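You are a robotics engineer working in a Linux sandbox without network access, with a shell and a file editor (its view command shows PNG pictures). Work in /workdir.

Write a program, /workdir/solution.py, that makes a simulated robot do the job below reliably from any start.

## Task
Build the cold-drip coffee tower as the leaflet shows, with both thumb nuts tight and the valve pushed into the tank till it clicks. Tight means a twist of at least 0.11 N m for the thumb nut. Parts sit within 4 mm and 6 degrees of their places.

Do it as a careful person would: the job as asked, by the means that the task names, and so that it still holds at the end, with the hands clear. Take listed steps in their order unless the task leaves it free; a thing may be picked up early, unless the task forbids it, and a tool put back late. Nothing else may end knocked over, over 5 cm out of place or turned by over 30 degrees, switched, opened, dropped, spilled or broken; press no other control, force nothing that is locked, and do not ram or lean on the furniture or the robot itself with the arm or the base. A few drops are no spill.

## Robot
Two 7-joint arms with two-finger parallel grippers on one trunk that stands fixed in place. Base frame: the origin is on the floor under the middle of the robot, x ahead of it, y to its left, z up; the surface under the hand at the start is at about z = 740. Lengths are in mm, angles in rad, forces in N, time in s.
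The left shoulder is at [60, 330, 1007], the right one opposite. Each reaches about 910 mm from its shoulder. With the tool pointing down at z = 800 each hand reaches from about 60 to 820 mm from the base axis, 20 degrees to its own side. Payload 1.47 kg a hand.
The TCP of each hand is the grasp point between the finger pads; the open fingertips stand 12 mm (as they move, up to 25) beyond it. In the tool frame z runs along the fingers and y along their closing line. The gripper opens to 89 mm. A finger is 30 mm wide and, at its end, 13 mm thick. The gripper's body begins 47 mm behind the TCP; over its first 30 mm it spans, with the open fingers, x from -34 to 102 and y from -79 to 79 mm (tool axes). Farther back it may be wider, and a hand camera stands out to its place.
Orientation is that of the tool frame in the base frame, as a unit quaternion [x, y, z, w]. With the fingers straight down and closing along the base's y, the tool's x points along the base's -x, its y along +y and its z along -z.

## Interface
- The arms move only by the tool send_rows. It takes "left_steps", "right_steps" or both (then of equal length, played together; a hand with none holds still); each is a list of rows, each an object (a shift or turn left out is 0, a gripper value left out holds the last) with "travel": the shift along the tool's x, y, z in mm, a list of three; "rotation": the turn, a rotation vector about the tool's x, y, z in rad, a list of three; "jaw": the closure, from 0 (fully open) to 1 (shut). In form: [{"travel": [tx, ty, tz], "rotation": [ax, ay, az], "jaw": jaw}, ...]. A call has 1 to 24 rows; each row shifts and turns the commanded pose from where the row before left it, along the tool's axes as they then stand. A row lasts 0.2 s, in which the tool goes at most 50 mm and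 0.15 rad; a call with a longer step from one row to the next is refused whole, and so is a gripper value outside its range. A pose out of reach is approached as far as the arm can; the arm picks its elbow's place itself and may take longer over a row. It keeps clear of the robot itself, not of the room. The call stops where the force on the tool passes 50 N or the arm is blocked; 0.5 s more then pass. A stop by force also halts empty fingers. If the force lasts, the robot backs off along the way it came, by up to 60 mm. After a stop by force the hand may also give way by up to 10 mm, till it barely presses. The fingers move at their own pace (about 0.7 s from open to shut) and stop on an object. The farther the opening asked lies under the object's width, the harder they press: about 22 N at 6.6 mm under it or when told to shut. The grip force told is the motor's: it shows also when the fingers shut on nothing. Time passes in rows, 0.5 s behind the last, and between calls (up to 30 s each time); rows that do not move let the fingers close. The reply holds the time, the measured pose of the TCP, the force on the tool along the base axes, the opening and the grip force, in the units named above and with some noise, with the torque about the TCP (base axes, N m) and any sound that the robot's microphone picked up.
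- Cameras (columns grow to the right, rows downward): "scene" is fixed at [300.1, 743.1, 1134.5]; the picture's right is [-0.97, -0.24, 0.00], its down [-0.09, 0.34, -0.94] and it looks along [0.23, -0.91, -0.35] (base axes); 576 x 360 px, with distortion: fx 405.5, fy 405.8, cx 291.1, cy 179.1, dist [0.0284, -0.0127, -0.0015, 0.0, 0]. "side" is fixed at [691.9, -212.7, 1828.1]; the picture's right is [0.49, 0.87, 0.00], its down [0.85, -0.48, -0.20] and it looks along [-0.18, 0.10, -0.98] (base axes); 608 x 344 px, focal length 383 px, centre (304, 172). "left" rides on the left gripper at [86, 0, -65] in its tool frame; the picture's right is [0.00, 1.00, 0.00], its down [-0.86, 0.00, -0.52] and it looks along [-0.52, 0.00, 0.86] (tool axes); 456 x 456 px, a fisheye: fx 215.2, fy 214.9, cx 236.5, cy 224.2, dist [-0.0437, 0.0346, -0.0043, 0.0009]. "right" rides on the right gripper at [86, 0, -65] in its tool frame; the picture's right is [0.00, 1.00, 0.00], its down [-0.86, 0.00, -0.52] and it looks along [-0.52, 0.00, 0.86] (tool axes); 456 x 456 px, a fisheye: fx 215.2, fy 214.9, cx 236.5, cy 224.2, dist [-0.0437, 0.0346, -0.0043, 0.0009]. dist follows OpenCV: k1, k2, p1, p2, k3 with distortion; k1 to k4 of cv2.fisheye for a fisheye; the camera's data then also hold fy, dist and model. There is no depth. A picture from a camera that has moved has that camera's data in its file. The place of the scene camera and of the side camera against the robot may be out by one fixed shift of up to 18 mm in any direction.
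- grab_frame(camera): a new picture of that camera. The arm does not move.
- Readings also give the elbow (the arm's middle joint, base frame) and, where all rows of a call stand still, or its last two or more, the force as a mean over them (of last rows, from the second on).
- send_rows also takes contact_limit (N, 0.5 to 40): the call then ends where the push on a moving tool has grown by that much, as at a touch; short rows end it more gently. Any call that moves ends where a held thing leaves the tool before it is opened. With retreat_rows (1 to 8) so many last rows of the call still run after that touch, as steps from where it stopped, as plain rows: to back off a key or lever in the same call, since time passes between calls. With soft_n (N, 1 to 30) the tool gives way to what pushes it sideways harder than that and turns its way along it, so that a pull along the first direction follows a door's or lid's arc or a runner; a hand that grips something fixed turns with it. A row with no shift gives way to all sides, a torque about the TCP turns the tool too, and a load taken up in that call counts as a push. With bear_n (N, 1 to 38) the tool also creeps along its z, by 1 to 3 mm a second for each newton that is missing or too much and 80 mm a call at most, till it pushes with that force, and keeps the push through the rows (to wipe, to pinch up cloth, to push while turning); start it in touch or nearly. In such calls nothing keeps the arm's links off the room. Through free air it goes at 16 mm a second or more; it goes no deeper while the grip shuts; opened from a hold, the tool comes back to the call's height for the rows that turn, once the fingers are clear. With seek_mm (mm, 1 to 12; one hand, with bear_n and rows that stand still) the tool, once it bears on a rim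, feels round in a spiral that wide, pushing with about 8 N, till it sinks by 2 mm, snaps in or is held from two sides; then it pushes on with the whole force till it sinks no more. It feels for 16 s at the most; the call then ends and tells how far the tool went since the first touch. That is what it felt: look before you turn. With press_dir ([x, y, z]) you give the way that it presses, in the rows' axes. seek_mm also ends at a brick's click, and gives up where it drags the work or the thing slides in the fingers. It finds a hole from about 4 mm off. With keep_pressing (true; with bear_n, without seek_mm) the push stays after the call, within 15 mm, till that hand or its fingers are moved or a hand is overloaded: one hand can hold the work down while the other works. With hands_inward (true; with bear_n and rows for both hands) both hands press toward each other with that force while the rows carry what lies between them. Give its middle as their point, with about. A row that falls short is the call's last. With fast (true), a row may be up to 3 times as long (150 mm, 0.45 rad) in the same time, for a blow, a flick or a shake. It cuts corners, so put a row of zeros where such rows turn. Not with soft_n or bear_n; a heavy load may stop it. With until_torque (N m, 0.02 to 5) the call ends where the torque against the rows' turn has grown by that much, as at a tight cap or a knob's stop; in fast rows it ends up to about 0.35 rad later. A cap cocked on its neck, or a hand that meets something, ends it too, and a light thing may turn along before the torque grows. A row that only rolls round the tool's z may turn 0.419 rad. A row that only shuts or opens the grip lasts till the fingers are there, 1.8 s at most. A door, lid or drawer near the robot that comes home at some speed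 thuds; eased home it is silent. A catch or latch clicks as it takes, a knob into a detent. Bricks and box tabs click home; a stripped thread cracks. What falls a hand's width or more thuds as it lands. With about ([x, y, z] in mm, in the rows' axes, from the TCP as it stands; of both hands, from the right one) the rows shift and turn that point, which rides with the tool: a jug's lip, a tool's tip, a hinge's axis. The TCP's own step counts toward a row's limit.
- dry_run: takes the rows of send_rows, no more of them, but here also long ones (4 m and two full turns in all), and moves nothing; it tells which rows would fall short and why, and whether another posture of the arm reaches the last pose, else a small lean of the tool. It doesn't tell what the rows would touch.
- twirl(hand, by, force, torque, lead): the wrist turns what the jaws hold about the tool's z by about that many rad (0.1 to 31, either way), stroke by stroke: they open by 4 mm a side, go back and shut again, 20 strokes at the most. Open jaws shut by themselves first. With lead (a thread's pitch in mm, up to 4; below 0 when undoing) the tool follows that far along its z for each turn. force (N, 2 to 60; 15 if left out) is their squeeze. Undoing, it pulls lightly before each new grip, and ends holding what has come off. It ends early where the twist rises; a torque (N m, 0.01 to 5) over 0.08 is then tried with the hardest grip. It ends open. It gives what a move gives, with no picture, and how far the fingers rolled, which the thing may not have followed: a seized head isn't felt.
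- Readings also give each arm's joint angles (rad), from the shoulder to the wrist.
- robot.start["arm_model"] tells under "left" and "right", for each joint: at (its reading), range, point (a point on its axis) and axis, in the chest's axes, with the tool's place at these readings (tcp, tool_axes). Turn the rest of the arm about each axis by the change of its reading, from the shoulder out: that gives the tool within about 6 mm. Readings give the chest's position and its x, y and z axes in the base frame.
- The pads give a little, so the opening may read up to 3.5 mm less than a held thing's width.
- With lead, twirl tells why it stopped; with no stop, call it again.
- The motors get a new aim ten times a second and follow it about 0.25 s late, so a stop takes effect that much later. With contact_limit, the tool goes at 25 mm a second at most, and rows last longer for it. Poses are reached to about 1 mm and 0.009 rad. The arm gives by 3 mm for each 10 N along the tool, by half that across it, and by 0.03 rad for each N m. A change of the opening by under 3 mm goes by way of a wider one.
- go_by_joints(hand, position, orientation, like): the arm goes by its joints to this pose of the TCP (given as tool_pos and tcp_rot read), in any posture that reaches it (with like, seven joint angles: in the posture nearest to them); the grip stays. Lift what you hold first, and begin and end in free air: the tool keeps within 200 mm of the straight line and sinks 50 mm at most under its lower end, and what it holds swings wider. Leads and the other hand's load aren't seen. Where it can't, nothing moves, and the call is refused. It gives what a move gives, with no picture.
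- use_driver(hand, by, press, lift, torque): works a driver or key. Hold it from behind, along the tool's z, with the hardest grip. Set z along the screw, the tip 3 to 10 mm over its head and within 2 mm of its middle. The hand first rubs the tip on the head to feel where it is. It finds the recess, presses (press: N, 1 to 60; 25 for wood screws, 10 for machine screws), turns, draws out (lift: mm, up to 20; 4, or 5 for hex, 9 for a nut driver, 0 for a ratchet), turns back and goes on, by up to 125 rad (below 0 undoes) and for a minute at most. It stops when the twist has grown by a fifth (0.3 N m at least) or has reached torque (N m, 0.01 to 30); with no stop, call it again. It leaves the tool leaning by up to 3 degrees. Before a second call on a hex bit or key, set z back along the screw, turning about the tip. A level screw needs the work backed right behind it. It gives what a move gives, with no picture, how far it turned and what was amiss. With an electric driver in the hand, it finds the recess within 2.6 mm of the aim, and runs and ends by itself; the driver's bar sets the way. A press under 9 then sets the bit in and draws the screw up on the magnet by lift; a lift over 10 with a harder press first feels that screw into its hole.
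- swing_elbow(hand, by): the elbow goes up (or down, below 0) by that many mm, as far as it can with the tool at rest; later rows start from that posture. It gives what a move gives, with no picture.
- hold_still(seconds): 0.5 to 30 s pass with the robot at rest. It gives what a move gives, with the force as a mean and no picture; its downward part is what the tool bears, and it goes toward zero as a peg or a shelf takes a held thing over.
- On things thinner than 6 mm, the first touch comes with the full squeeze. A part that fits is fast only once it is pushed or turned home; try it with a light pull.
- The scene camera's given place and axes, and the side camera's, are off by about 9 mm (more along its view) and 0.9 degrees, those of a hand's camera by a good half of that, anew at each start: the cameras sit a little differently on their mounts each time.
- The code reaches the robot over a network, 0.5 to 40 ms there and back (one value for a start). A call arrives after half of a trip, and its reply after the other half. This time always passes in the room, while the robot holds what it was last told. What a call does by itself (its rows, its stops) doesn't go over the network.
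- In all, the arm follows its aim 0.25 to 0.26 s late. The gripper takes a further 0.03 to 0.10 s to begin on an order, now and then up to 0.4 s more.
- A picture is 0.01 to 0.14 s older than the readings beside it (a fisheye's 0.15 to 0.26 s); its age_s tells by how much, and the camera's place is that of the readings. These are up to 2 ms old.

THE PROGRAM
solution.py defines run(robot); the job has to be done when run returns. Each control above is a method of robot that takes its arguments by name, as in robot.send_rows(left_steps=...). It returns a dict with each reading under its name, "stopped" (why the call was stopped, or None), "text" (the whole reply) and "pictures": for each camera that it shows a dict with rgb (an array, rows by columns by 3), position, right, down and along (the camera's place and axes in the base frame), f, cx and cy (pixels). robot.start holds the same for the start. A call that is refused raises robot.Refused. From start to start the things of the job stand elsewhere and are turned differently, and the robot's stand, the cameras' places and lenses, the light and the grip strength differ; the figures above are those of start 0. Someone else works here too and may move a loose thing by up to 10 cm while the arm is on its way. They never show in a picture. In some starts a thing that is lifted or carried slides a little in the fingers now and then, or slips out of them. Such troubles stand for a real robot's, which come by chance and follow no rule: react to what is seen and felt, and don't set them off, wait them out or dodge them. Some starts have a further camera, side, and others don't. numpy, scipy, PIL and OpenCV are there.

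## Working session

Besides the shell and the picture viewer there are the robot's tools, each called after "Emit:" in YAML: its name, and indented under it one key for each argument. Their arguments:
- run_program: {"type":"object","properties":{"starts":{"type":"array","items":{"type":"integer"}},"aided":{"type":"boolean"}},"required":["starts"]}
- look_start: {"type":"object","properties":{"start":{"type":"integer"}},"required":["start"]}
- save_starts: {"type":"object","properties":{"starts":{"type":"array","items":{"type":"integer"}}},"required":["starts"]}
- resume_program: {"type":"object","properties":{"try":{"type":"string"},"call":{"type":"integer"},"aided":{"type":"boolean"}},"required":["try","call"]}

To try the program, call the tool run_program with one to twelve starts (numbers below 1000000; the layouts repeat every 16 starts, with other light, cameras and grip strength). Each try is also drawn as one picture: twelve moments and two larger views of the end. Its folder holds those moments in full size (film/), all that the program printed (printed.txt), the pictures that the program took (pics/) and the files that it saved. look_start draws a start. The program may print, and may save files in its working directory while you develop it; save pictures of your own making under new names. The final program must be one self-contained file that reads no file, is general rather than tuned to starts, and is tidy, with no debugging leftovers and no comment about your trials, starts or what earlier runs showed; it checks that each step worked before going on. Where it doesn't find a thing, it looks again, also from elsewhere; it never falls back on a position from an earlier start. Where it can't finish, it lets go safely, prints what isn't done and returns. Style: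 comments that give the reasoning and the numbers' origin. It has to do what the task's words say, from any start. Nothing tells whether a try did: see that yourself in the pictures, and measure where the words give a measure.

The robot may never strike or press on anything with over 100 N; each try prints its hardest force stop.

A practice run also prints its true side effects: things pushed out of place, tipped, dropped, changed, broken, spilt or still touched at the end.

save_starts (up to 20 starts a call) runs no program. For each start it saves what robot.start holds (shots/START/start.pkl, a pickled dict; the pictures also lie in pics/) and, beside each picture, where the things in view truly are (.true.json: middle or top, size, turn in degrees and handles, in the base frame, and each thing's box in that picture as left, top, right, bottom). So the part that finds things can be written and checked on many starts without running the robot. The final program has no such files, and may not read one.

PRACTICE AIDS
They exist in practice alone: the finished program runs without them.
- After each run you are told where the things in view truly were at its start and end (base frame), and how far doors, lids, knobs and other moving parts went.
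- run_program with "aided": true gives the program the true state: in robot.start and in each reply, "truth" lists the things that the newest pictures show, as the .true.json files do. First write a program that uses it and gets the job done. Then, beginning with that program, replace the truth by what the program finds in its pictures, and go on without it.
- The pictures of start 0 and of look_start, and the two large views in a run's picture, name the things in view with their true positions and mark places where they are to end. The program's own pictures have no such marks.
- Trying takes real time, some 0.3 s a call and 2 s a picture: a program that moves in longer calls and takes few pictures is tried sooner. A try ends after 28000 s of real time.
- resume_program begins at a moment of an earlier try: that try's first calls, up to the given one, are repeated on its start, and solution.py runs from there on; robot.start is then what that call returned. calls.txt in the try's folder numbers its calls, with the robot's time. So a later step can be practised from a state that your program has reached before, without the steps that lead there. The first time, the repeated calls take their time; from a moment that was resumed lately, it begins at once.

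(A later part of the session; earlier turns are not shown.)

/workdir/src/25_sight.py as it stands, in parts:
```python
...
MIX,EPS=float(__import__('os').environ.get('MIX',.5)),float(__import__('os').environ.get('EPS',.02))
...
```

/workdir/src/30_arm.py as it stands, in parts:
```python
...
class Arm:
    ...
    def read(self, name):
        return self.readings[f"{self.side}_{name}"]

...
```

```bash
cd /workdir; cat src/25_sight.py src/27_fit.py
```

```text
# ------------------------------------------------------------------ pictures

MIX,EPS=float(__import__('os').environ.get('MIX',.5)),float(__import__('os').environ.get('EPS',.02))
class Camera:
    """A hand camera: its lens, how it really sits on its mount, and its colour cast."""

    def __init__(self, picture):
        self.focal = np.array([picture["f"], picture["fy"]], np.float32)
        self.centre = np.array([picture["cx"], picture["cy"]], np.float32)
        self.bend = [float(k) for k in picture["dist"][::-1]] + [1.0]
        self.mount = np.eye(4)      # from the given pose to the true one
        self.white = None           # the table's colour as this camera shows it

    def pixels(self, points):
        """Where points given in the camera's frame show: the fisheye model of cv2."""
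        points = points.astype(np.float32)
        across = np.hypot(points[..., 0], points[..., 1]) + 1e-6
        angle = np.minimum(np.arctan2(across, points[..., 2]), 1.5)
        scale = 0.0
        for k in self.bend:
            scale = scale * angle * angle + k
        return points[..., :2] * (scale * angle / across)[..., None] * self.focal + self.centre

    def rays(self, pixels):
        flat = (pixels - self.centre) / self.focal
        angle = bent = np.linalg.norm(flat, axis=1)
        for _ in range(8):
            angle = bent / np.polyval(self.bend, angle ** 2)
        return np.c_[unit(flat) * np.sin(angle)[:, None], np.cos(angle)]

    def calibrate(self, views):
        """Finds the mount's error from features that several views share, and the colour cast.

        The rays to one feature from two places must lie in one plane with those places.
        """
        sift, matcher, found = cv2.SIFT_create(contrastThreshold=0.015), cv2.BFMatcher(), []
        for view in views:
            grey = cv2.resize(cv2.cvtColor(view.rgb, cv2.COLOR_RGB2GRAY), None, fx=1.5, fy=1.5)
            free = cv2.erode(view.free.astype(np.uint8), np.ones((7, 7)))
            keys, looks = sift.detectAndCompute(grey, cv2.resize(free, grey.shape[::-1]))
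            # SIFT counts from a corner a quarter of a pixel off; resizing counts from the picture's edge.
            found.append((self.rays((np.array([key.pt for key in keys]) + 0.25) / 1.5 - 0.5), looks))
        pairs = np.array([(i, j, *found[i][0][best.queryIdx], *found[j][0][best.trainIdx])
                          for i in range(len(views)) for j in range(i) if apart(views[i].given, views[j].given) > 30
                          for best, second in matcher.knnMatch(found[i][1], found[j][1], k=2)
                          if best.distance < 0.7 * second.distance])
        first, second = pairs[:, :2].astype(int).T
        given = np.array([view.given for view in views])

        def misses(error):
            poses = given @ pose(error[:3], error[3:] / 200)
            a = np.einsum("nij,nj->ni", poses[first, :3, :3], pairs[:, 2:5])
            b = np.einsum("nij,nj->ni", poses[second, :3, :3], pairs[:, 5:])
            base = poses[first, :3, 3] - poses[second, :3, 3]
            spread = np.linalg.norm(np.hstack([np.cross(a, base), np.cross(b, base)]), axis=1)
            return np.append(self.focal[0] * np.sum(np.cross(a, b) * base, 1) / spread, error / 30)

        error = np.zeros(6)
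        for tolerance in (3, 1, 0.3):
            error = least_squares(misses, error, loss="cauchy", f_scale=tolerance).x
        self.mount = pose(error[:3], error[3:] / 200)
        # The lit table top is the brightest large surface under the hands.
        table = np.mgrid[420:760:10, -600:500:10, TABLE:TABLE + 1].reshape(3, -1).T
        colours = np.vstack([view.rgb[rows[free], columns[free]] for view in views
                             for rows, columns, free in [view.cells(table)]]).astype(float)
        self.white = np.median(colours[colours.sum(1) > np.percentile(colours.sum(1), 70)], axis=0)


class View:
    """One picture from a hand camera."""

    def __init__(self, camera, picture, tool, gap):
        self.camera, self.rgb = camera, picture["rgb"]
        axes = Rotation.from_matrix(np.array([picture["right"], picture["down"], picture["along"]]).T)
        self.given = pose(picture["position"], axes.as_rotvec())
        self.tool, self.gap = tool, gap
        self.mask_hand()
        self.colours = self.grain = None

    @property
    def pose(self):
        return self.given @ self.camera.mount

    def pixels(self, points):
        frame = self.pose
        return self.camera.pixels((points - frame[:3, 3]) @ frame[:3, :3])

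    def mask_hand(self):
        """Marks as free what is neither beyond the lens's rim nor behind the hand itself."""
        free = np.zeros(self.rgb.shape[:2], np.uint8)
        cv2.circle(free, tuple(int(c) for c in self.camera.centre), int(1.06 * self.camera.focal[0]), 1, -1)
        for corners in hand_outline(self.gap):
            hull = cv2.convexHull(self.pixels(carry(self.tool, corners)).round().astype(np.int32))
            cv2.fillConvexPoly(free, hull, 0)
        free[[0, -1]] = free[:, [0, -1]] = 0
        self.free = cv2.erode(free, np.ones((3, 3))) > 0

    def develop(self):
        """Works out the maps of colours and of edge directions, once the camera is calibrated."""
        self.mask_hand()
        picture = cv2.GaussianBlur(self.rgb.astype(np.float32), None, 0.7) / self.camera.white.astype(np.float32)
        # Edges are kept as doubled angles, so that their sign is of no account; from 2.5 % a pixel on they count alike.
        dx, dy = (cv2.Sobel(np.log(picture + 0.08), -1, *order, scale=1 / 8) for order in ((1, 0), (0, 1)))
        xx, yy, xy = (cv2.GaussianBlur(product.mean(2), None, 0.6) for product in (dx * dx, dy * dy, dx * dy))
        norm = (1 - MIX) * (xx + yy) + MIX * cv2.dilate(xx + yy, np.ones((5, 5))) + EPS ** 2
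        self.grain = (127 * np.dstack([yy - xx, -2 * xy]) / norm[..., None]).astype(np.int8)
        red, green, blue = np.moveaxis(picture + 1e-3, 2, 0)
        # In units of the table's colour the hue is about 0.3 for brass, 0.57 for wood and 0.95 for red.
        warmth, hue = 1 - blue / red, (red - green) / np.maximum(red - blue, 1e-3)
        plain, busy = (red > 0.42) & (np.abs(warmth) < 0.1), cv2.blur(xx + yy, (3, 3)) > 0.03 ** 2
        self.colours = (BRASS * ((warmth > 0.15) & (hue < 0.46)) + RED * ((warmth > 0.3) & (hue > 0.76))
                        + WOOD * ((warmth > 0.22) & (np.abs(hue - 0.61) < 0.15))
                        + DARK * ((red < 0.43) & (warmth < 0.15)) + SLATE * ((red > 0.33) & (warmth < -0.08))
                        + PAPER * plain + PALE * (busy & (red > 0.35) & (warmth < 0.1))).astype(np.uint8)

    def cells(self, points):
        """The rows and columns at which points show, and whether the picture is free there."""
        columns, rows = np.moveaxis(np.clip(self.pixels(points) + 0.5, 0, len(self.rgb) - 1).astype(np.intp), -1, 0)
        return rows, columns, self.free[rows, columns]

    def unexplained(self, things):
        """The free part of the picture, less what some things fill; a board's top is left, for what lies on it."""
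        open_ = self.free.astype(np.uint8)
        for thing in things:
            for solid in thing.kind.solids:
                if solid.colour != GLASS and solid.half[1] < 100 or solid.colour == PAPER:
                    pixels = self.pixels(carry(thing.pose, solid.skin))
                    hull = cv2.convexHull(pixels.round().astype(np.int32))
                    cv2.polylines(cv2.fillConvexPoly(open_, hull, 0), [hull], True, 0, 3)
                elif solid.colour == SLATE:
                    corners = solid.centre + solid.half * [[-1, -1, 1], [1, -1, 1], [1, 1, 1], [-1, 1, 1]]
                    rim = np.linspace(corners, np.roll(corners, -1, 0), 8).swapaxes(0, 1).reshape(-1, 3)
                    cv2.polylines(open_, [self.pixels(carry(thing.pose, rim)).round().astype(np.int32)], True, 0, 7)
        return open_

    def unhidden(self, points, things):
        """Which of some points (n x 3) none of the things hides."""
        eye, clear = self.pose[:3, 3], np.ones(len(points), bool)
        for thing in in_the_way(things, eye, points):
            back = inverse(thing.pose)
            clear &= ~thing.kind.hides(carry(back, points), carry(back, eye[None]))
        return clear

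    def edges_of(self, kind, frame, others, reach):
        """Looks for a thing's edges within reach mm of where they should show.

        Returns for each point that should show: the point, the direction in which it was sought,
        how far along that the edge lies (99 for none), and the pixels that a millimetre makes there.
        """
        eye = self.pose[:3, 3]
        local_eye = carry(inverse(frame), eye[None])
        outline, shown = (part[0] for part in kind.outline(local_eye[None]))
        points, tangents = carry(frame, outline[:, :3]), outline[:, 3:] @ frame[:3, :3].T
        shown = shown & ~kind.hides(outline[:, :3], local_eye) & self.unhidden(points, others)
        points, tangents = points[shown], unit(tangents[shown])
        normals = unit(np.cross(points - eye, tangents))
        scale = self.camera.focal[0] / np.linalg.norm(points - eye, axis=1)
        steps = np.maximum(reach, 1.6 / scale)[:, None] * np.linspace(-1.25, 1.25, 21)
        # Three profiles side by side, a pixel apart, are averaged against the grain.
        aside = tangents[:, None] / scale[:, None, None] * np.array([-1, 0, 1])[:, None, None, None]
        samples = points[:, None] + steps[..., None] * normals[:, None] + aside
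        free = self.cells(samples[1, :, 4:17:6])[2].all(1)
        if not free.any():
            return points[free], normals[free], scale[free], scale[free]
        pixels = self.pixels(samples[:, free]).astype(np.float32)
        picture = self.rgb.astype(np.float32)
        profile = sum(cv2.remap(picture, row, None, cv2.INTER_CUBIC) for row in pixels) / 3
        points, normals, scale, steps = points[free], normals[free], scale[free], steps[free]
        stride = steps[:, 1] - steps[:, 0]
        slope = np.linalg.norm(profile[:, 2:] - profile[:, :-2], axis=2) / (2 * stride * scale)[:, None]
        slope /= profile.mean((1, 2))[:, None] + 10
        before, here, after = slope[:, :-2], slope[:, 1:-1], slope[:, 2:]
        # A faint edge close by beats a strong one farther off; under 2 % a pixel is grain or shadow.
        merit = np.sqrt(here) * ((here >= before) & (here > after) & (here > 0.02))
        merit *= np.exp(-1.2 * np.linspace(-1, 1, 17) ** 2)
        each, best = np.arange(len(merit)), merit.argmax(1)
        fine = ((after - before) / (2 * (2 * here - before - after) + 1e-9))[each, best]
        return points, normals, np.where(merit[each, best] > 0, steps[each, best + 2] + fine * stride, 99.0), scale


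def in_the_way(things, eye, points):
    """Those things that come near the lines of sight from an eye to some points."""
    if not len(points):
        return []
    middle = points.mean(0)
    spread, way = np.linalg.norm(points - middle, axis=1).max(), middle - eye
    return [thing for thing in things for away in [thing.middle - eye]
            if np.linalg.norm(away - np.clip(away @ way / (way @ way), 0, 1) * way) < thing.kind.size + spread]


def edge_equations(thing, view, others, reach):
    """One equation for each edge found, in pixels: the rates of a small move of the thing
    (shift and turn about its middle, base axes), those of the camera on its mount, and the miss.
    """
    points, normals, misses, scale = view.edges_of(thing.kind, thing.pose, others, reach)
    camera = view.pose
    own = np.hstack([normals, np.cross(points - thing.middle, normals)])
    mount = -np.hstack([normals @ camera[:3, :3], np.cross(points - camera[:3, 3], normals) @ camera[:3, :3]])
    return np.c_[own, mount, misses] * scale[:, None]


def robust_step(rates, misses, stiffness, pull, tolerance):
    """Least squares that shrugs off misses of more than about tolerance, with a prior."""
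    step = np.zeros(rates.shape[1])
    for widen in (2.5, 1.5, 1, 1):
        weighted = rates.T / (1 + ((misses - rates @ step) / (widen * tolerance)) ** 2) ** 2
        step = np.linalg.solve(weighted @ rates + stiffness, weighted @ misses + stiffness @ pull)
    return step


def nudge(thing, step):
    middle = thing.middle
    thing.pose = pose(middle + step[:3], step[3:]) @ pose(-middle) @ thing.pose


def fit(thing, views, others, doubt=(5, 5, 5, 0.2, 0.2, 0.2), axes=np.eye(3), reaches=(3, 2, 1.2, 1.2)):
    """Draws a thing's pose onto its edges in some views.

    doubt tells how far it may be off, in mm along and in rad about the axes.
    """
    both = np.kron(np.eye(2), axes)
    stiffness, moved = both @ np.diag(1 / np.square(doubt)) @ both.T, np.zeros(6)
    others = [other for other in others if other is not thing]
    for reach in reaches:
        rows = np.vstack([edge_equations(thing, view, others, reach) for view in views])
        step = robust_step(rows[:, :6], rows[:, 12], stiffness, -moved, 0.6 * reach)
        nudge(thing, step)
        moved += step
    return thing


def refine_mount(camera, views, things, others):
    """Refines a camera's mount on things of known size that stand flat at a known height.

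    Shared features alone leave the scale and the height some millimetres in doubt.
    """
    views = [view for view in views if view.camera is camera]
    count, moved = len(things), np.zeros(6)
    for reach in (4, 3, 2, 1.2, 1.2):
        rates, misses = [], []
        for i, thing in enumerate(things):
            rest = [other for other in others if other is not thing]
            rows = np.vstack([edge_equations(thing, view, rest, reach) for view in views])
            rates.append(np.hstack([rows[:, 6:12], np.kron(np.eye(count)[i], rows[:, [0, 1, 5]])]))
            misses.append(rows[:, 12])
        stiffness = np.diag(1 / np.square([3, 3, 3, 0.002, 0.002, 0.002] + [5, 5, 0.1] * count))
        step = robust_step(np.vstack(rates), np.hstack(misses), stiffness, np.r_[-moved, np.zeros(3 * count)], 0.4 * reach)
        camera.mount = camera.mount @ pose(step[:3], step[3:6])
        moved += step[:6]
        for thing, (x, y, turn) in zip(things, step[6:].reshape(-1, 3)):
            nudge(thing, np.array([x, y, 0, 0, 0, turn]))
```

```bash
cd /workdir; cat src/28_find.py
```

```text
GRID = 4        # mm between the places at which things are sought


def likeness(kind, poses, views, others=()):
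    """How well a kind would match some views at each of some poses: (by its edges, by its colour).

    Both are 1 at the best, and about 0 on bare table or in clutter.
    """
    totals = np.zeros((4, len(poses)))
    turns = np.swapaxes(poses[:, :3, :3], 1, 2)
    spots, normals = kind.key.spots[:, :3], kind.key.spots[:, 3:]
    for view in views:
        eyes = (view.pose[:3, 3] - poses[:, :3, 3])[:, None] @ poses[:, :3, :3]
        outline, shown = kind.outline(eyes)
        count = outline.shape[1]
        local = np.hstack([outline[..., :3], np.broadcast_to(spots, (len(poses),) + spots.shape)])
        points = carry(poses, local)
        rows, columns, seen = view.cells(points)
        seen &= np.hstack([shown, np.sum(unit(eyes - spots) * normals, -1) > 0.3]) & ~kind.hides(local, eyes)
        if others:
            seen &= view.unhidden(points.reshape(-1, 3), others).reshape(seen.shape)
        ahead = points[:, :count] + outline[..., 3:] @ turns
        u, v = np.moveaxis(view.pixels(ahead) - view.pixels(points[:, :count]), -1, 0)
        grain = view.grain[rows[:, :count], columns[:, :count]]
        along = (grain[..., 0] * (u * u - v * v) + grain[..., 1] * 2 * u * v) / (127 * (u * u + v * v) + 1e-6)
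        coloured = view.colours[rows[:, count:], columns[:, count:]] & kind.key.colour > 0
        totals += [(along * seen[:, :count]).sum(1), seen[:, :count].sum(1),
                   (coloured & seen[:, count:]).sum(1), seen[:, count:].sum(1)]
    # A pose of which little can be seen must not win on a few lucky points.
    return totals[0] / (totals[1] + 0.3 * count), totals[2] / (totals[3] + 0.2 * len(spots))


def best_views(thing, views, others, most=7):
    """The views that show most of a thing, and from nearest by."""
    others = [other for other in others if other is not thing]
    points = carry(thing.pose, thing.kind.skin[::max(1, len(thing.kind.skin) // 24)]) + 2 * UP
    worth = [np.mean(view.cells(points)[2] & view.unhidden(points, others)) ** 2
             / np.linalg.norm(view.pose[:3, 3] - thing.middle) for view in views]
    return [views[i] for i in np.argsort(worth)[::-1][:most] if worth[i] > 0]


def at_rest(kind, rest, spots, others):
    """The poses of a kind resting in some way (lean, height) at spots (x and y of its key, heading).

    A round thing also takes the height of a board under it, and tips where its foot overhangs the edge.
    """
    poses = spin(spots[:, 2]) @ pose(turn=[math.radians(rest[0]), 0, 0])
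    poses[:, :2, 3] = spots[:, :2] - carry(poses, kind.key.centre[None])[:, 0, :2]
    skin = carry(poses[0], kind.skin)
    poses[:, 2, 3] = TABLE + rest[1] - skin[:, 2].min()
    foot = np.hypot(*kind.skin[skin[:, 2] < skin[:, 2].min() + 0.1, :2].T).max() * (rest[0] % 180 == 0)
    for under in (other for other in others if kind.round and other.kind in PLATFORMS):
        step, middles = 2 * under.kind.key.half[2], carry(poses, kind.middle[None])[:, 0] * [1, 1, 0] + TABLE * UP
        probes = carry(inverse(under.pose), middles[:, None] + [[0, 0, 0], [1, 0, 0], [0, 1, 0]])
        out, *beside = under.kind.key.sideways(probes).T
        poses[out < 0, 2, 3] += step
        tips = (out >= 0) & (out < foot - 1) & (step < foot)
        if tips.any():
            away = unit(np.c_[beside[0] - out, beside[1] - out, 0 * out][tips])
            slant = np.arctan2(step - 0.5, out[tips] + 0.9 * foot)
            toes = middles[tips] + foot * away
            poses[tips] = pose(toes, np.cross(UP, away) * slant[:, None]) @ pose(-toes) @ poses[tips]
    return poses


def agreement(kind, views, others, area):
    """Level layers of a grid over an area (least and greatest x, y), at the heights where a kind's key
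    can be. Yields each layer's points, and how far the views agree on the key's colour at them.
    """
    grid = np.moveaxis(np.mgrid[area[0]:area[2]:GRID, area[1]:area[3]:GRID, 0:1][..., 0], 0, -1)
    unknown = [view.unexplained(others) for view in views]
    key = kind.key.centre + (0 if kind.round else kind.key.half * UP)
    heights = np.array([carry(at_rest(kind, rest, np.zeros((1, 3)), ()), key[None])[0, 0, 2] for rest in kind.rests])
    for z in heights[np.unique(heights // 12, return_index=True)[1]] + 4 * kind.round:
        points, votes, weights = grid + z * UP, 0, 1e-5
        for view, open_ in zip(views, unknown):
            rows, columns, _ = view.cells(points)
            weight = open_[rows, columns] / np.sum((points - view.pose[:3, 3]) ** 2, axis=-1)
            votes, weights = votes + weight * (view.colours[rows, columns] & kind.key.colour > 0), weights + weight
        yield points, votes / weights


def round_hints(kind, views, others, area):
    """Spots of the colour of a round kind's key, the strongest first."""
    spots, hints = [], []
    for points, share in agreement(kind, views, others, area):
        share = cv2.GaussianBlur(share ** 2, None, 0.75 * kind.key.half[0] / GRID)
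        peaks = (share == cv2.dilate(share, np.ones((7, 7)))) & (share > 5e-4)
        spots += zip(share[peaks], points[peaks, :2])
    spots.sort(key=lambda spot: -spot[0])
    for strength, place in spots:
        if strength > 0.15 * spots[0][0] and all(np.linalg.norm(place - hint[:2]) > 9 for hint in hints):
            hints.append(np.r_[place, 0.0])
    return hints


def square_hints(kind, views, others, area):
    """Middles and headings of patches that have a box's colour, the best fitting in size first."""
    boxes = []
    for points, share in agreement(kind, views, others, area):
        patches = (cv2.blur(share, (3, 3)) > 0.55).astype(np.uint8)
        for contour in cv2.findContours(patches, cv2.RETR_EXTERNAL, cv2.CHAIN_APPROX_NONE)[0]:
            place, sides, angle = cv2.minAreaRect(points[contour[:, 0, 1], contour[:, 0, 0], :2].astype(np.float32))
            misfit = np.abs(np.log((np.sort(sides)[::-1] + GRID) / (2 * kind.key.half[:2]))).sum()
            heading = math.radians(angle + 90 * (sides[0] < sides[1])) % math.pi - math.pi     # a leaflet faces us
            boxes += [(misfit, *place, heading + turn) for turn in (0, math.pi)[:1 + (kind is GLASS_BOARD)]]
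    return [np.array(box[1:]) for box in sorted(boxes) if box[0] < min(1.5, min(boxes)[0] + 0.4)]


def breed(kind, rest, hint, views, others):
    """The best pose near a hint in one way of resting: the likeliest are kept, and new ones scattered ever closer."""
    random, turning = np.random.default_rng(1), rest[0] % 180 != 0 or not kind.round
    spots = hint + random.normal(0, [6, 6, 9] if kind.round else [11, 11, 0.04], (500 if turning else 200, 3))
    for spread in (2.5, 1.2, 0.6, 0.0):
        poses = at_rest(kind, rest, spots, others)
        edges, colour = likeness(kind, poses, views[:5])
        order = np.argsort(-edges - 0.15 * np.minimum(colour / kind.tinge, 1.0 if kind.round else 2.0))[:10]
        scatter = random.normal(0, spread, (6, len(order), 3)) * [1, 1, 1.5 * turning / kind.size]
        spots = np.vstack([spots[order], *(spots[order] + scatter)])
    return poses[order[0]], edges[order[0]]


def certainty(thing, views, others):
    """How surely a thing is where it is thought to be: about 0.3 where it is, under 0.15 elsewhere.

    Edges must run its way, lie within a pixel of its own, and its colour must show.
    """
    others = [other for other in others if other is not thing]
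    (edges,), (colour,) = likeness(thing.kind, thing.pose[None], views, others)
    misses = np.hstack([found[2] * found[3] for view in views
                        for found in [view.edges_of(thing.kind, thing.pose, others, 1.0)]])
    sharp = np.exp(-misses ** 2 / 0.7).sum() / (len(misses) + 5)
    thing.parts = edges, colour, sharp
    return math.sqrt(max(edges, 0) * sharp) * min(1.0, colour / thing.kind.tinge)


FLAT = (5, 5, 0.01, 1e-4, 1e-4, 0.1)        # the doubt about a thing that stands flat at a known height
ASLANT = (5, 5, 1.5, 0.05, 0.05, 0.1)


def identify(kind, hint, views, others):
    """How a kind would best rest near a hint: (certainty, thing)."""
    guess = Thing(kind, at_rest(kind, kind.rests[0], hint[None], others)[0])
    views, results = best_views(guess, views, others), [(0.0, guess)]
    bred = [breed(kind, rest, hint, views, others) for rest in kind.rests if len(views) > 1]
    for frame, edges in bred:
        if edges > 0.6 * max(0.1, *(rival for _, rival in bred)):
            flat = abs(frame[2, 2]) > 0.9999
            thing = fit(Thing(kind, frame), views, others, FLAT if flat else ASLANT)
            if plausible(thing, others):
                results.append((certainty(thing, views, others), thing))
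    log.extend(results)
    return max(results, key=lambda result: result[0])


def plausible(thing, others):
    """Whether a thing's key is outside all other things."""
    key = carry(thing.pose, thing.kind.key.centre[None])
    return all(other.kind.distance(carry(inverse(other.pose), key))[0] > 0 for other in others)


def find(kind, views, others, area):
    """The best match of a kind in an area that none of the other things explains; None if none is good."""
    hints = (round_hints if kind.round else square_hints)(kind, views, others, area)[:8]
    mark, thing = max([(0.0, None)] + [identify(kind, hint, views, others) for hint in hints], key=lambda r: r[0])
    return thing if mark > kind.least else None
log=[]
```

```bash
cd /workdir; cat src/30_arm.py src/40_world.py
```

```text
# ------------------------------------------------------------------ the arms

JAW_OPEN = 88.9
TOOL_DOWN = pitch(math.pi)        # fingers down, camera on the robot's side


def finger_tip(gap):
    """How far the tips stand beyond the TCP: 12 mm when open, and they swing on links of 55 mm."""
    return math.sqrt(55.0 ** 2 - (35.5 - (JAW_OPEN - gap) / 2) ** 2) - 30.0


def hand_balls(gap):
    """The gripper as balls (x, y, z, radius) in the tool frame: (fingers, body)."""
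    tip, fingers, body = finger_tip(gap), [], []
    for side in (-1, 1):
        fingers += [(x, side * (gap / 2 + 3.2), tip - 3 - back, 3.2)
                    for x in (-12, -4, 4, 12) for back in (0, 8, 16, 24, 32)]
        fingers += [(x, side * (gap / 2 + 7), tip - back, 6.5) for x in (-4, 4) for back in (10, 20, 30)]
        body += [(x, side * (gap / 2 + 12), tip - 46, 11) for x in (-5, 5)]
        body += [(0, side * (gap / 2 + 21), tip - 58, 11), (0, side * 70, -56, 13), (0, side * 68, -74, 15)]
        body += [(x, side * y, -63, 16) for x in (-15, 0, 15) for y in (11, 34)]
        body += [(0, side * 12, -92, 35)]
    body += [(0, 0, -125, 39), (0, 0, -160, 42), (0, 0, -200, 46), (0, 0, -250, 52)]
    body += [(-46, 0, -95, 18), (-46, 0, -110, 18)]                                     # plug box
    body += [(93, 0, -81, 21), (45, 0, -116, 7), (57, 0, -108, 7), (69, 0, -101, 7)]    # camera, bracket
    return np.array(fingers, float), np.array(body, float)


def hand_outline(gap):
    """What the hand's own camera sees of it, as the corners of some boxes in the tool frame."""
    tip, half = finger_tip(gap), gap / 2
    boxes = [((-15, 15), (half, half + 7), (tip - 38, tip)), ((-8, 8), (half, half + 14), (tip - 38, tip - 3)),
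             ((-16, 16), (half + 1, half + 24), (tip - 58, tip - 36)), ((-20, 20), (half - 8, half + 32), (-75, tip - 52))]
    boxes += [(x, (-y[0], -y[1]), z) for x, y, z in boxes] + [((-30, 33), (-50, 50), (-110, -47))]
    return [np.array([(u, v, w) for u in x for v in np.linspace(*y, 5) for w in z], float) for x, y, z in boxes]


class Arm:
    """One arm: its kinematics, its last readings and its plain moves."""

    def __init__(self, robot, side, readings):
        self.robot, self.side, self.readings = robot, side, readings
        model = robot.start["arm_model"][side]
        chest = np.eye(4)
        chest[:3, :3] = np.array(robot.start["chest axes"]).T
        chest[:3, 3] = robot.start["chest position"]
        self.at = np.array(model["at"])
        self.low, self.high = np.array(model["range"]).T
        self.points = carry(chest, np.array(model["point"]))
        self.axes = unit(np.array(model["axis"]) @ chest[:3, :3].T)
        tool = np.eye(4)
        tool[:3, :3] = Rotation.from_matrix(np.array(model["tool_axes"]).T).as_matrix()
        tool[:3, 3] = model["tcp"]
        self.tool_at = chest @ tool
        self.shoulder = self.points[0]
        self.aim = self.tool        # the commanded pose, which rows add to
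        self.load = self.grip = None        # the thing held, and its pose in the tool frame

    def read(self, name):
        return self.readings[f"{self.side}_{name}"]

    @property
    def tool(self):
        return pose(self.read("tool_pos"), Rotation.from_quat(self.read("tcp_rot")).as_rotvec())

    @property
    def joints(self):
        return np.array(self.read("joint angles"))

    @property
    def gap(self):
        return self.read("finger_gap")

    def forward(self, joints):
        """Tool poses, and each joint's point and axis, for a stack of postures."""
        count = len(joints)
        turn, shift = np.tile(np.eye(3), (count, 1, 1)), np.zeros((count, 3))
        points, axes = np.empty((count, 7, 3)), np.empty((count, 7, 3))
        for i in range(7):
            points[:, i], axes[:, i] = turn @ self.points[i] + shift, turn @ self.axes[i]
            cross = np.cross(np.eye(3), self.axes[i])
            angle = (joints[:, i] - self.at[i])[:, None, None]
            turn = turn @ (np.eye(3) + np.sin(angle) * cross + (1 - np.cos(angle)) * (cross @ cross))
            shift = points[:, i] - turn @ self.points[i]
        moved = np.tile(np.eye(4), (count, 1, 1))
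        moved[:, :3, :3], moved[:, :3, 3] = turn, shift
        return moved @ self.tool_at, points, axes

    def solve(self, tools, seeds=None):
        """Postures for a stack of tool poses, and which of them are sound.

        Without seeds the elbow is drawn upward, away from the things on the table.
        Sound means: reached, off the joint limits and short of full stretch.
        """
        if seeds is None:
            away = tools[:, :3, 3] - 150 * tools[:, :3, 2] - self.shoulder
            joints = np.tile([0.0, 0.2, 0.0, 1.8, 0.0, 1.2, 0.0], (len(tools), 1))
            joints[:, 0] = np.arctan2(away[:, 1], away[:, 0]) * np.sign(self.axes[0, 2])
            reached, _, axes = self.forward(joints)
            twist = np.swapaxes(reached[:, :3, :3], 1, 2) @ tools[:, :3, :3]
            joints[:, 6] = (np.arctan2(twist[:, 1, 0] - twist[:, 0, 1], twist[:, 0, 0] + twist[:, 1, 1])
                            * np.sum(axes[:, 6] * reached[:, :3, 2], 1))
            pulls = [0.02] * 12 + [0.002] * 6 + [0.0] * 12
        else:
            joints, pulls = np.array(np.broadcast_to(seeds, (len(tools), 7))), [0.0] * 14
        liking = np.array([0.0, 0.0, 1.0, 0.0, 0.15, 0.0, 0.1])
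        for pull in pulls:
            reached, points, axes = self.forward(joints)
            miss = np.hstack([(tools - reached)[:, :3, 3] / 300, turn_between(reached, tools)])
            rates = np.concatenate([np.cross(axes, reached[:, None, :3, 3] - points) / 300, axes], 2)
            normal = rates @ np.swapaxes(rates, 1, 2) + np.diag(pull * liking + 1e-3)
            step = np.linalg.solve(normal, rates @ miss[..., None] - (pull * liking * joints)[..., None])[..., 0]
            step *= np.minimum(1, 0.4 / (np.abs(step).max(1, keepdims=True) + 1e-9))
            joints = np.clip(joints + step, self.low + 0.12, self.high - 0.12)
        # Upper arm and forearm add up to 648 mm; the rest is kept for small corrections.
        stretch = np.linalg.norm(points[:, 4] - self.shoulder, axis=1)
        return joints, (np.abs(miss).max(1) < 2e-3) & (stretch < 641) & (np.abs(joints[:, 2]) < 1.5)

    def link_balls(self, points):
        """Upper arm, forearm and wrist as balls, from the joints' points."""
        elbow, wrist = points[:, 3], points[:, 4]
        centres = [(self.shoulder + elbow) / 2] + [elbow + f * (wrist - elbow) for f in (0, 0.2, 0.4, 0.6, 0.8, 1)]
        return np.stack(centres, 1), np.array([70.0, 80, 70, 60, 55, 60, 68])

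    def call(self, name, **arguments):
        reply = getattr(self.robot, name)(**arguments)
        self.readings.update(reply)
        return reply

    def play(self, poses, **options):
        """Plays one row to each of some poses."""
        rows, before = [], self.aim
        for after in poses:
            step = inverse(before) @ after
            rows.append({"travel": step[:3, 3].tolist(),
                         "rotation": Rotation.from_matrix(step[:3, :3]).as_rotvec().tolist()})
            before = after
        calls = math.ceil(len(rows) / 24)
        for i in range(calls):
            some = rows[i * len(rows) // calls:(i + 1) * len(rows) // calls]
            reply = self.call("send_rows", **{f"{self.side}_steps": some}, **options)
            if reply["stopped"]:
                break
        # After a stop, or short of the target, the robot goes on from where the tool stands.
        self.aim = self.tool if reply["stopped"] or apart(self.tool, before) > 6 else before
        return reply

    def line(self, target, step=30.0, **options):
        """Moves the tool straight to a pose, in rows of at most step mm."""
        return self.play(steps_between(self.aim, target, step), **options)

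    def follow(self, postures, target, step):
        """Leads the tool along straight lines of the joints, and at last exactly to the target."""
        poses = []
        for first, last in zip(postures, postures[1:]):
            tools = self.forward(np.linspace(first, last, 101))[0]
            # A row may turn 0.15 rad; the last two rows of a line are half as long, for the corner.
            rows = np.maximum(np.linalg.norm(np.diff(tools[:, :3, 3], axis=0), axis=1) / step,
                              np.linalg.norm(turn_between(tools[:-1], tools[1:]), axis=1) / 0.13)
            rows = np.append(0, np.cumsum(rows + 1e-6))
            count = math.ceil(rows[-1])
            shares = np.interp(np.r_[0.5, 1:count, count - 0.5, count] / count, rows / rows[-1], np.linspace(0, 1, 101))
            poses += list(self.forward(first + shares[:, None] * (last - first))[0])
        poses = steps_between(self.aim, poses[0], step) + poses[1:-1]
        return self.play(poses + steps_between(poses[-1], target, step))

    def settle_on(self, target, within=0.4):
        """Takes out what the tool is left off a pose by friction and sag, about 1 mm and 0.009 rad."""
        for _ in range(3):
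            shift, turn = (target - self.tool)[:3, 3], turn_between(self.tool, target)
            if np.linalg.norm(shift) + 60 * np.linalg.norm(turn) < within + 0.15:
                break
            aim = shifted(self.aim, shift)
            aim[:3, :3] = pose(turn=turn)[:3, :3] @ aim[:3, :3]
            self.line(aim)

    def adopt(self, joints):
        """Swings the elbow to the planned posture, if the arm has drifted off it by itself."""
        if np.abs(self.joints - joints).max() > 0.6:
            target = self.aim
            try:
                self.call("go_by_joints", hand=self.side, position=target[:3, 3].tolist(), like=joints.tolist(),
                          orientation=Rotation.from_matrix(target[:3, :3]).as_quat().tolist())
            except self.robot.Refused:
                pass        # the posture that it has serves as long as the moves don't fall short

    def open_to(self, gap):
        closure = float(np.clip(1 - gap / JAW_OPEN, 0, 1))
        return self.call("send_rows", **{f"{self.side}_steps": [{"jaw": closure}]})


# ------------------------------------------------------------------ the world and ways through it

TRAVEL_ROOM = 16.0      # mm kept free on fast ways: the arm cuts corners, and far things are known to 3 mm


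class World:
    """The things that have been seen, as obstacles over the table."""

    def __init__(self):
        self.things = []
        self.front = 0.0        # x of the boards' near edges; the table ends just before them

    def of_kind(self, *kinds):
        return [thing for thing in self.things if thing.kind in kinds]

    def clearance(self, centres, radii, skip=(), most=60.0):
        """The least distance of each set of balls (n x k x 3) from the table and the things."""
        radii = np.broadcast_to(radii, centres.shape[:2])
        best = np.minimum(centres[..., 2] - radii - TABLE, most)
        low, high = centres - radii[..., None] - most, centres + radii[..., None] + most
        for thing in self.things:
            corners = carry(thing.pose, thing.kind.skin)
            least, greatest = corners.min(0), corners.max(0)
            near = np.ones(best.shape, bool)
            for axis in (2, 1, 0):
                near &= (low[..., axis] < greatest[axis]) & (high[..., axis] > least[axis])
            if thing not in skip and near.any():
                local = carry(inverse(thing.pose), centres[near])
                best[near] = np.minimum(best[near], thing.kind.distance(local) - radii[near])
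        return best.min(1)

    def room_for(self, tools, balls, skip=()):
        """Clearance of balls (x, y, z, radius) that ride on each of some poses."""
        return self.clearance(carry(tools, balls[:, :3]), balls[:, 3], skip, most=30.0)

    def room_for_arm(self, arm, joints):
        """Clearance of the whole arm with its load, in each of some postures."""
        tools, points, _ = arm.forward(joints)
        balls, skip = np.vstack(hand_balls(arm.gap)), ()
        if arm.load:
            balls, skip = np.vstack([balls, arm.load.kind.balls(arm.grip)]), (arm.load,)
        links = self.clearance(*arm.link_balls(points), skip, most=30.0)
        # The trunk and the arms' own feet end at x = 150.
        trunk = (carry(tools, balls[:, :3])[..., 0] - balls[:, 3]).min(1) - 150
        return np.minimum(np.minimum(self.room_for(tools, balls, skip), links), trunk)

    def route(self, arm, goal):
        """Postures, joined by straight lines of the joints, that take the arm to a posture unharmed."""
        ends = np.array([arm.joints, goal])
        room = min(TRAVEL_ROOM, self.room_for_arm(arm, ends).min() - 2)
        if room < 2:
            raise Trouble("there is no free way for the arm")
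        if not arm.load and self.cheapest_way(arm, ends, np.array([[0, 1]]), room):
            return ends
        for count in (200, 700):
            nodes = self.waypoints(arm, ends, count, room)
            tools = arm.forward(nodes)[0]
            spans = sweep(tools[:, None], tools[None]) + 40 * np.abs(nodes[:, None] - nodes[None]).max(-1)
            pairs = {(min(i, j), max(i, j)) for i, row in enumerate(spans) for j in np.argsort(row)[1:10]}
            way = self.cheapest_way(arm, nodes, np.array(sorted(pairs | {(0, 1)})), room)
            if way:
                # A second search among the way's own nodes cuts its needless corners.
                nodes = nodes[[0, 1] + way[1:-1]]
                return nodes[self.cheapest_way(arm, nodes, np.transpose(np.triu_indices(len(nodes), 1)), room)]
        raise Trouble("there is no free way for the arm")

    def waypoints(self, arm, ends, count, room):
        """The two end postures and free ones near the line between them, some straight above the ends."""
        random = np.random.default_rng(count)
        places = arm.forward(ends)[0][:, :3, 3]
        along, turned = np.clip(random.uniform(-0.15, 1.15, (2, count, 1)), 0, 1)
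        turned = (along + turned * 0.6 - 0.3).clip(0, 1)
        spots = places[0] + along * (places[1] - places[0]) + random.normal(0, 45 + count / 10, (count, 3))
        spots[:, 2] = places[:, 2].min() + random.uniform(0, 1, count) ** 1.7 * (1230 - places[:, 2].min())
        heights = np.multiply.outer(np.arange(25, 330, 25), UP)
        spots = np.vstack([spots, places[0] + heights, places[1] + heights])
        turned = np.vstack([turned, np.repeat([[0.0], [1.0]], len(heights), 0)])
        seeds = ends[0] + turned * (ends[1] - ends[0])
        tools = arm.forward(seeds)[0]
        tools[:, :3, 3] = spots
        joints, sound = arm.solve(tools, seeds)
        return np.vstack([ends, joints[sound][self.room_for_arm(arm, joints[sound]) > room]])

    def cheapest_way(self, arm, nodes, pairs, room):
        """The best chain of free edges from node 0 to node 1, as node numbers; empty if there is none.

        A load is best carried low and well over the table, where a fall does the least harm.
        """
        first, last = nodes[pairs[:, 0]], nodes[pairs[:, 1]]
        ends = [arm.forward(joints)[0] for joints in (first, (first + last) / 2, last)]
        lengths = sweep(ends[0], ends[1]) + sweep(ends[1], ends[2])
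        counts = np.ceil(lengths / 18).astype(int) + 1
        edge = np.repeat(np.arange(len(pairs)), counts)
        share = np.concatenate([(np.arange(n) + 0.5) / n for n in counts])[:, None]
        joints = first[edge] + share * (last - first)[edge]
        blocked = np.concatenate([self.room_for_arm(arm, joints[i:i + 1500]) < room
                                  for i in range(0, len(joints), 1500)])
        risk = np.ones(len(joints))
        if arm.load:
            load = (arm.forward(joints)[0] @ arm.grip)[:, :3, 3]
            risk += (load[:, 2] - TABLE) / 30 + np.clip(self.front + 70 - load[:, 0], 0, 120) / 10
        costs = np.bincount(edge, risk) / counts * lengths + 40
        free = np.bincount(edge, blocked) == 0
        graph = np.zeros((len(nodes), len(nodes)))
        graph[pairs[free, 0], pairs[free, 1]] = costs[free]
        before = dijkstra(graph, directed=False, indices=1, return_predecessors=True)[1]
        way = [0]
        while way[-1] != 1 and before[0] >= 0:
            way.append(int(before[way[-1]]))
        return way if before[0] >= 0 else []
```

```bash
cd /workdir; cat dev/data.py dev/t14.py dev/ev.sh dev/collect.py; cat dev/t15.py
```

```text
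"loads the src modules and the survey data"
import sys,pickle,glob,time,os
for f in sorted(glob.glob('/workdir/src/*.py')): exec(compile(open(f).read(),f,'exec'))
cv2.setNumThreads(1)
np.set_printoptions(precision=2,suppress=True,linewidth=200)
def save(n,rgb,gain=1.0): cv2.imwrite('/workdir/view/'+n+'.png',np.clip(rgb[...,::-1]*gain,0,255).astype(np.uint8))
SURVEYS=sorted(glob.glob('/workdir/runs/01[34]*/survey.pkl'))
NAMES={'drip stand':STAND,'small carafe':CARAFE,'oak shelf':OAK_SHELF,'grounds chamber':CHAMBER,'filter disc':FILTER,'drip spreader':SPREADER,'black shelf':BLACK_SHELF,'thumb nut':NUT,'water tank':TANK,'drip valve':VALVE,'tank lid':LID,'glassware board':GLASS_BOARD,'shelf board':SHELF_BOARD,'tower leaflet':LEAFLET,'scrap tray':TRAY}
def views_of(log):
    cams={}; views=[]
    for r in log:
        s=r.get('side') or list(r['pictures'])[0]; p=r['pictures'][s]; rd=r['readings']
        if s not in cams: cams[s]=Camera(p)
        v=View(cams[s],p,pose(rd[s+'_tool_pos'],Rotation.from_quat(rd[s+'_tcp_rot']).as_rotvec()),rd[s+'_finger_gap']); v.tag=r.get('tag'); v.truth=r['truth']; v.side=s; views.append(v)
    return cams,views
def true_thing(t):
    k=NAMES[t['name']]; a=math.radians(t['yaw'])
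    if k is LEAFLET:
        T=pose([*t['centre'][:2],740],[0,0,a])@pose([0,-96.5,0],[math.pi/3,0,0])
    else: T=pose([*t['centre'][:2],t['foot_top_z'][0]],[0,0,a+(math.pi/2 if k in (GLASS_BOARD,SHELF_BOARD,TRAY) else 0)])
    th=Thing(k,T); th.t=t; return th
def true_things(views):
    out={}
    for v in views:
        for t in v.truth:
            if t['name'] not in NAMES: continue
            key=t['name'] if t['name']!='thumb nut' else (round(t['centre'][0]/8),round(t['centre'][1]/8))
            out.setdefault(key,true_thing(t))
    return list(out.values())
def load(path,tags='good'):
    if tags=='good' and not os.path.exists(path+'.calgood'): tags=None
    c=path+'.cal%s'%(tags or '')
    log=pickle.load(open(path,'rb'))['log'] if path.endswith('.pkl') else [pickle.load(open(f,'rb')) for f in sorted(glob.glob(path+'/snap_*.pkl'))]
    cams,views=views_of(log)
    if not os.path.exists(c):
        for s,cam in cams.items(): cam.calibrate([v for v in views if v.side==s and (tags is None or v.tag==tags)])
        pickle.dump({s:(cam.mount,cam.white) for s,cam in cams.items()},open(c,'wb'))
    for s,x in pickle.load(open(c,'rb')).items(): cams[s].mount,cams[s].white=x
    for v in views: v.develop()
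    return cams,views
def best_truth(t,views,others):
    "the true pose of a tilted thing: its azimuth by trial"
    k=t.kind; P=spin(np.arange(0,6.28,.1))@pose(turn=[math.radians(t.t['tilt']),0,0])
    P[:,:3,3]=t.t['centre']-carry(P,k.middle[None])[:,0]; th=Thing(k,P[0]); vs=best_views(th,views,others)
    e,c=likeness(k,P,vs); th.pose=P[e.argmax()]; th.t=t.t; return th,vs
exec(open('/workdir/dev/data.py').read())
def err(th,T):
    c=[x for x in T if x.kind is th.kind]; 
    if not c: return 999,0,None
    if th.kind.round:
        # truth gives the middle of the bounding box
        p=carry(th.pose,th.kind.skin); m=th.middle
        t=min(c,key=lambda x:np.linalg.norm(m-x.t['centre'])); return np.linalg.norm(m-t.t['centre']),lean_of(th.pose)-t.t['tilt'],t
    t=c[0]; d=np.degrees(heading_of(th.pose)-heading_of(t.pose)); per=360 if th.kind in(GLASS_BOARD,LEAFLET) else 180
    return apart(th.pose,t.pose),(d+per/2)%per-per/2,t
def draw(v,things,target,half=60,size=240):
    c=v.pose[:3,3]; a=unit(target-c); r=unit(np.cross(a,UP+[1e-3,0,0])); d=np.cross(a,r); D=np.linalg.norm(target-c)
    g=(np.arange(size)-size/2+.5)*2*half/size
    uv=v.pixels(target+g[None,:,None]*r+g[:,None,None]*d).astype(np.float32); im=cv2.remap(np.clip(v.rgb/v.camera.white*200,0,255).astype(np.uint8),uv,None,cv2.INTER_CUBIC)
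    for th in things:
        e=carry(inverse(th.pose),c[None]); o,sh=th.kind.outline(e[None]); ok=sh[0]&~th.kind.hides(o[0,:,:3],e)
        for p in carry(th.pose,o[0,ok,:3])-c:
            p=p*D/(p@a); cv2.circle(im,(int((p@r/half+1)*size/2),int((p@d/half+1)*size/2)),1,(0,255,0),-1)
    return im
if __name__=='__main__':
  for i in map(int,sys.argv[1:]):
    f=SURVEYS[i]; cams,views=load(f); T=true_things(views); found=[]; area=(240,-720,960,640); out=[]
    if f.split('/')[3][-2:] in ('20','28'): views=views[:18]
    for k in (GLASS_BOARD,SHELF_BOARD,STAND,OAK_SHELF,BLACK_SHELF,LEAFLET,TRAY,VALVE,NUT,NUT,CHAMBER,CARAFE,TANK,LID,SPREADER,FILTER):
        t0=time.time(); log.clear(); 
        th=find(k,[v for v in views if v.tag=='high' or k.round],found,area if k.round else (area[0],-720,1000,720))
        if not th: out.append((k.name,f,0,0,999,0,0,0,9)); continue
        found.append(th); c=[m for m,x in log if x is th][0]
        false=max([0]+[m for m,x in log if err(x,T)[0]>40])
        out.append((k.name,f,time.time()-t0,c,*err(th,T)[:2],false,th.parts[1],max([0]+[m/c for m,x in log if err(x,T)[0]<40 and abs(err(x,T)[1])>10])))
        if k is SHELF_BOARD:
            P=np.vstack([carry(t.pose,t.kind.skin) for t in found]); area=(P[:,0].min()-50,P[:,1].min()-130,P[:,0].max()+130,P[:,1].max()+130)
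    pickle.dump(out,open(f'/tmp/ev{i}.pkl','wb'))
export OMP_NUM_THREADS=1 OPENBLAS_NUM_THREADS=1; cd /workdir; rm -f /tmp/ev*.pkl
python dev/t14.py 0 1 2 3 4 5 & python dev/t14.py 6 7 8 9 10 11; wait
python - <<'P'
import pickle,glob,numpy as np
R=[r for i in range(12) for r in pickle.load(open(f'/tmp/ev{i}.pkl','rb'))]
for k in dict.fromkeys(r[0] for r in R):
    x=[r for r in R if r[0]==k]; g=np.array([r[2:] for r in x if r[4]<5 and abs(r[5])<5] or [[0]*7])
    print('%-15s'%k,len(g),'t %.1f c %.2f-%.2f d %.1f/%.1f a %.0f false %.2f col %.2f rival %.2f'%(g[:,0].mean(),g[:,1].min(),g[:,1].max(),g[:,2].mean(),g[:,2].max(),abs(g[:,3]).max(),max(r[6] for r in x),g[:,5].min(),g[:,6].max()),*['BAD(%s c%.2f d%.0f a%.0f)'%(r[1].split('/')[3][-2:],r[3],r[4],r[5]) for r in x if not(r[4]<5 and abs(r[5])<5)])
P
import pickle,time,glob
for f in sorted(glob.glob('/workdir/src/[1-4]*.py')): exec(open(f).read())
np.set_printoptions(precision=2,suppress=True,linewidth=150)
class Kind0(Kind):
    def __init__(s,n,so): Kind.__init__(s,n,so,marks=[circle(1,0)])
slab=lambda l,w,lo,hi,x=0,y=0: Slab(l,w,lo,hi,0,x=x,y=y)
rod=lambda r,lo,hi,x=0: Rod(r,lo,hi,0,x=x)
def tool(p,yaw=0,tilt=0): return pose(p)@spin(math.radians(yaw))@pitch(-math.radians(tilt))@TOOL_DOWN
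def run(robot):
    rd=dict(robot.start); L,R=Arm(robot,'left',rd),Arm(robot,'right',rd); w=World(); log=[]; seen={}; t0=time.time()
    def go(a,T):
        q,ok=a.solve(T[None])
        if not ok[0] or w.room_for_arm(a,q)[0]<12: print('skip',a.side,T[:3,3],ok,q[0]); return False
        t=time.process_time(); way=w.route(a,q[0]); t=time.process_time()-t
        r=a.follow(way,T,45); d=np.abs(a.joints-q[0]).max()
        if r['stopped'] or apart(a.tool,T)>4: print(a.side,len(way),'cpu %.1f'%t,'t',rd['time_s'],'dq %.2f'%d,a.tool[:3,3]-T[:3,3],r['stopped'],a.joints if d>.3 else '',q[0] if d>.3 else '')
        a.adopt(q[0]); return True
    def snap(a,tag):
        early=robot.grab_frame(camera=a.side)['pictures'][a.side] if len(log)<4 else None; a.call('hold_still',seconds=0.5)
        r=robot.grab_frame(camera=a.side); r['early']=early; r['readings']={k:v for k,v in rd.items() if k.startswith(('left_','right_'))}; r['tag']=tag; r['side']=a.side; log.append(r)
        for t in r['truth']: seen[t['name']]=t
    def park(a):
        s=1 if a is L else -1; go(a,tool([270,s*470,1130],s*120))
    for a in (L,R):
        if a.tool[2,3]<1075: a.line(shifted(a.aim,[0,0,1075-a.tool[2,3]]))
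    blind=Thing(Kind0('blind',[slab(900,1800,0,255,750,0),slab(600,1800,0,275,1050,0)]),pose([0,0,TABLE])); w.things=[blind]
    park(R)
    def cam_pose(c,heading,back,z,tilt=0):
        T=pose()@spin(heading)@pitch(-math.radians(tilt))@TOOL_DOWN
        return shifted(T,np.array([c[0]-back*math.cos(heading),c[1]-back*math.sin(heading),z])-T[:3,:3]@[86,0,-65])
    for a,c in ((L,(530,150)),(R,(530,-300))):
        az=math.atan2(c[1]-a.shoulder[1],c[0]-a.shoulder[0])
        for h,tilt,back in ((30,15,200),(90,-15,110),(150,0,140),(210,-15,100),(270,15,190),(330,0,170)):
            T=cam_pose(c,az+math.radians(h),back,1125,tilt); T[2,3]=1060
            if go(a,T): snap(a,'high')
        if a is L: park(a)
    st=seen['drip stand']; bs=[seen[n] for n in ('shelf board','glassware board') if n in seen]; bx=seen['oak shelf']['centre'][0]-15
    w.things=[Thing(Kind0('low',[slab(900,1800,0,132,700,0)]),pose([0,0,TABLE])),
      Thing(Kind0('stand',[rod(8,0,250,66),rod(8,0,250,-66)]),pose([*st['centre'][:2],TABLE],[0,0,math.radians(st['yaw'])])),
      Thing(Kind0('leaf',[slab(10,900,0,310)]),pose([bx+185,-100,TABLE],[0,math.radians(30),0]))]
    cy=seen['oak shelf']['centre'][1]; gy=seen['drip valve']['centre'][1]+60
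    for a,c,hs in ((R,(bx,gy-20),(325,255,180,105,35)),(R,(bx+20,(gy+cy)/2),(40,140,220,320)),(L,(bx,cy+20),(325,255,180,105,35))):
        if a is L: park(R)
        az=math.atan2(c[1]-a.shoulder[1],c[0]-a.shoulder[0])
        for h in hs:
            cs=[(dz+abs(dh)*1.5+abs(db),cam_pose(c,az+math.radians(h+dh),130+db,975+dz)) for dh in (0,-15,15,-30,30) for dz in (0,40,80,130) for db in (0,-50,40,-100)]
            Ts=np.array([T for _,T in cs]); q,ok=a.solve(Ts); ok&=(w.room_for_arm(a,q)>18)&(abs(q[:,6])<2.8)
            if not ok.any(): print('no view',c,h); continue
            if go(a,Ts[(np.array([d for d,_ in cs])+1e4*~ok).argmin()]): snap(a,'low')
    pickle.dump(dict(start=dict(robot.start),log=log),open('survey.pkl','wb')); print('real',time.time()-t0)
exec(open('/workdir/dev/t14.py').read().split("if __name__")[0])
ims=[]
for i,k in eval(sys.argv[1]):
    cams,views=load(SURVEYS[i]); T=true_things(views)
    for t in T:
        if t.t['tilt']>2: t.pose=best_truth(t,views,[])[0].pose
    order=(GLASS_BOARD,SHELF_BOARD,STAND,OAK_SHELF,BLACK_SHELF,LEAFLET,TRAY,VALVE,NUT,CHAMBER,CARAFE,TANK,LID,SPREADER,FILTER)
    known=[t for t in T if order.index(t.kind)<order.index(k)]
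    if not k.round: views=[v for v in views if v.tag=='high']
    P=np.vstack([carry(t.pose,t.kind.skin) for t in T if t.kind in (GLASS_BOARD,SHELF_BOARD)]); area=(P[:,0].min()-50,P[:,1].min()-130,P[:,0].max()+130,P[:,1].max()+130)
    H=(round_hints if k.round else square_hints)(k,views,known,area)
    for t in T:
        if t.kind is k:
            d=[np.linalg.norm(h[:2]-t.middle[:2]) for h in H]; vs=best_views(t,views,known); log.clear(); c,th=identify(k,H[np.argmin(d)],views,known)
            print(i,k.name,t.t['centre'],t.t['tilt'],'hints',np.round(d[:10]),'true %.2f'%certainty(t,vs,known),np.array(t.parts),[(round(m,2),round(lean_of(x.pose)),(x.middle-t.middle).round(0)) for m,x in log[1:]])
            ims.append(np.hstack([draw(v,[],t.middle,k.size*1.6,150) for v in (vs*5)[:5]]+[draw(v,[th],t.middle,k.size*1.6,150) for v in (vs*5)[:5]]))
save('t15',np.vstack(ims))
```

```bash
cd /workdir; python - <<'P'
import re
s=open('src/25_sight.py').read()
s=s.replace("MIX,EPS=float(__import__('os').environ.get('MIX',.5)),float(__import__('os').environ.get('EPS',.02))\n","")
s=s.replace("norm = (1 - MIX) * (xx + yy) + MIX * cv2.dilate(xx + yy, np.ones((5, 5))) + EPS ** 2","norm = cv2.dilate(xx + yy, np.ones((5, 5))) + 0.02 ** 2")
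open('src/25_sight.py','w').write(s)
P
time bash dev/ev.sh
```

```text
glassware board 12 t 3.7 c 0.35-0.38 d 1.6/2.6 a 1 false 0.28 col 0.85 rival 0.68
shelf board     12 t 1.0 c 0.48-0.55 d 0.8/1.6 a 1 false 0.00 col 0.88 rival 0.00
stand           12 t 1.6 c 0.41-0.52 d 0.6/1.2 a 1 false 0.00 col 0.95 rival 0.00
oak shelf       12 t 4.9 c 0.45-0.52 d 0.8/1.6 a 1 false 0.00 col 0.97 rival 0.00
black shelf     11 t 5.0 c 0.43-0.51 d 0.8/1.7 a 1 false 0.00 col 0.76 rival 0.00 BAD(17 c0.00 d999 a0)
leaflet         12 t 0.8 c 0.40-0.51 d 1.9/2.5 a 1 false 0.00 col 0.89 rival 0.00
scrap tray      12 t 0.5 c 0.37-0.42 d 1.2/2.6 a 0 false 0.00 col 0.91 rival 0.00
drip valve      12 t 1.1 c 0.38-0.58 d 0.7/1.1 a 0 false 0.00 col 0.90 rival 0.00
thumb nut       22 t 2.7 c 0.38-0.53 d 0.9/1.8 a 2 false 0.23 col 0.62 rival 0.90 BAD(19 c0.30 d5 a-90) BAD(25 c0.22 d356 a92)
grounds chamber 12 t 2.7 c 0.35-0.48 d 0.8/1.5 a 0 false 0.12 col 0.65 rival 0.73
carafe          12 t 2.1 c 0.34-0.43 d 0.8/1.2 a 1 false 0.20 col 0.50 rival 0.71
water tank      12 t 2.1 c 0.32-0.44 d 0.8/1.2 a 0 false 0.16 col 0.15 rival 0.73
tank lid        12 t 4.8 c 0.43-0.48 d 1.1/1.3 a 3 false 0.30 col 0.78 rival 0.90
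drip spreader   11 t 5.8 c 0.39-0.45 d 1.2/2.1 a 2 false 0.37 col 0.56 rival 0.88 BAD(19 c0.39 d2 a-6)
filter disc     12 t 5.8 c 0.30-0.46 d 0.6/1.0 a 0 false 0.27 col 0.58 rival 0.77
real	5m7.844s
user	9m42.001s
sys	0m1.309s
```

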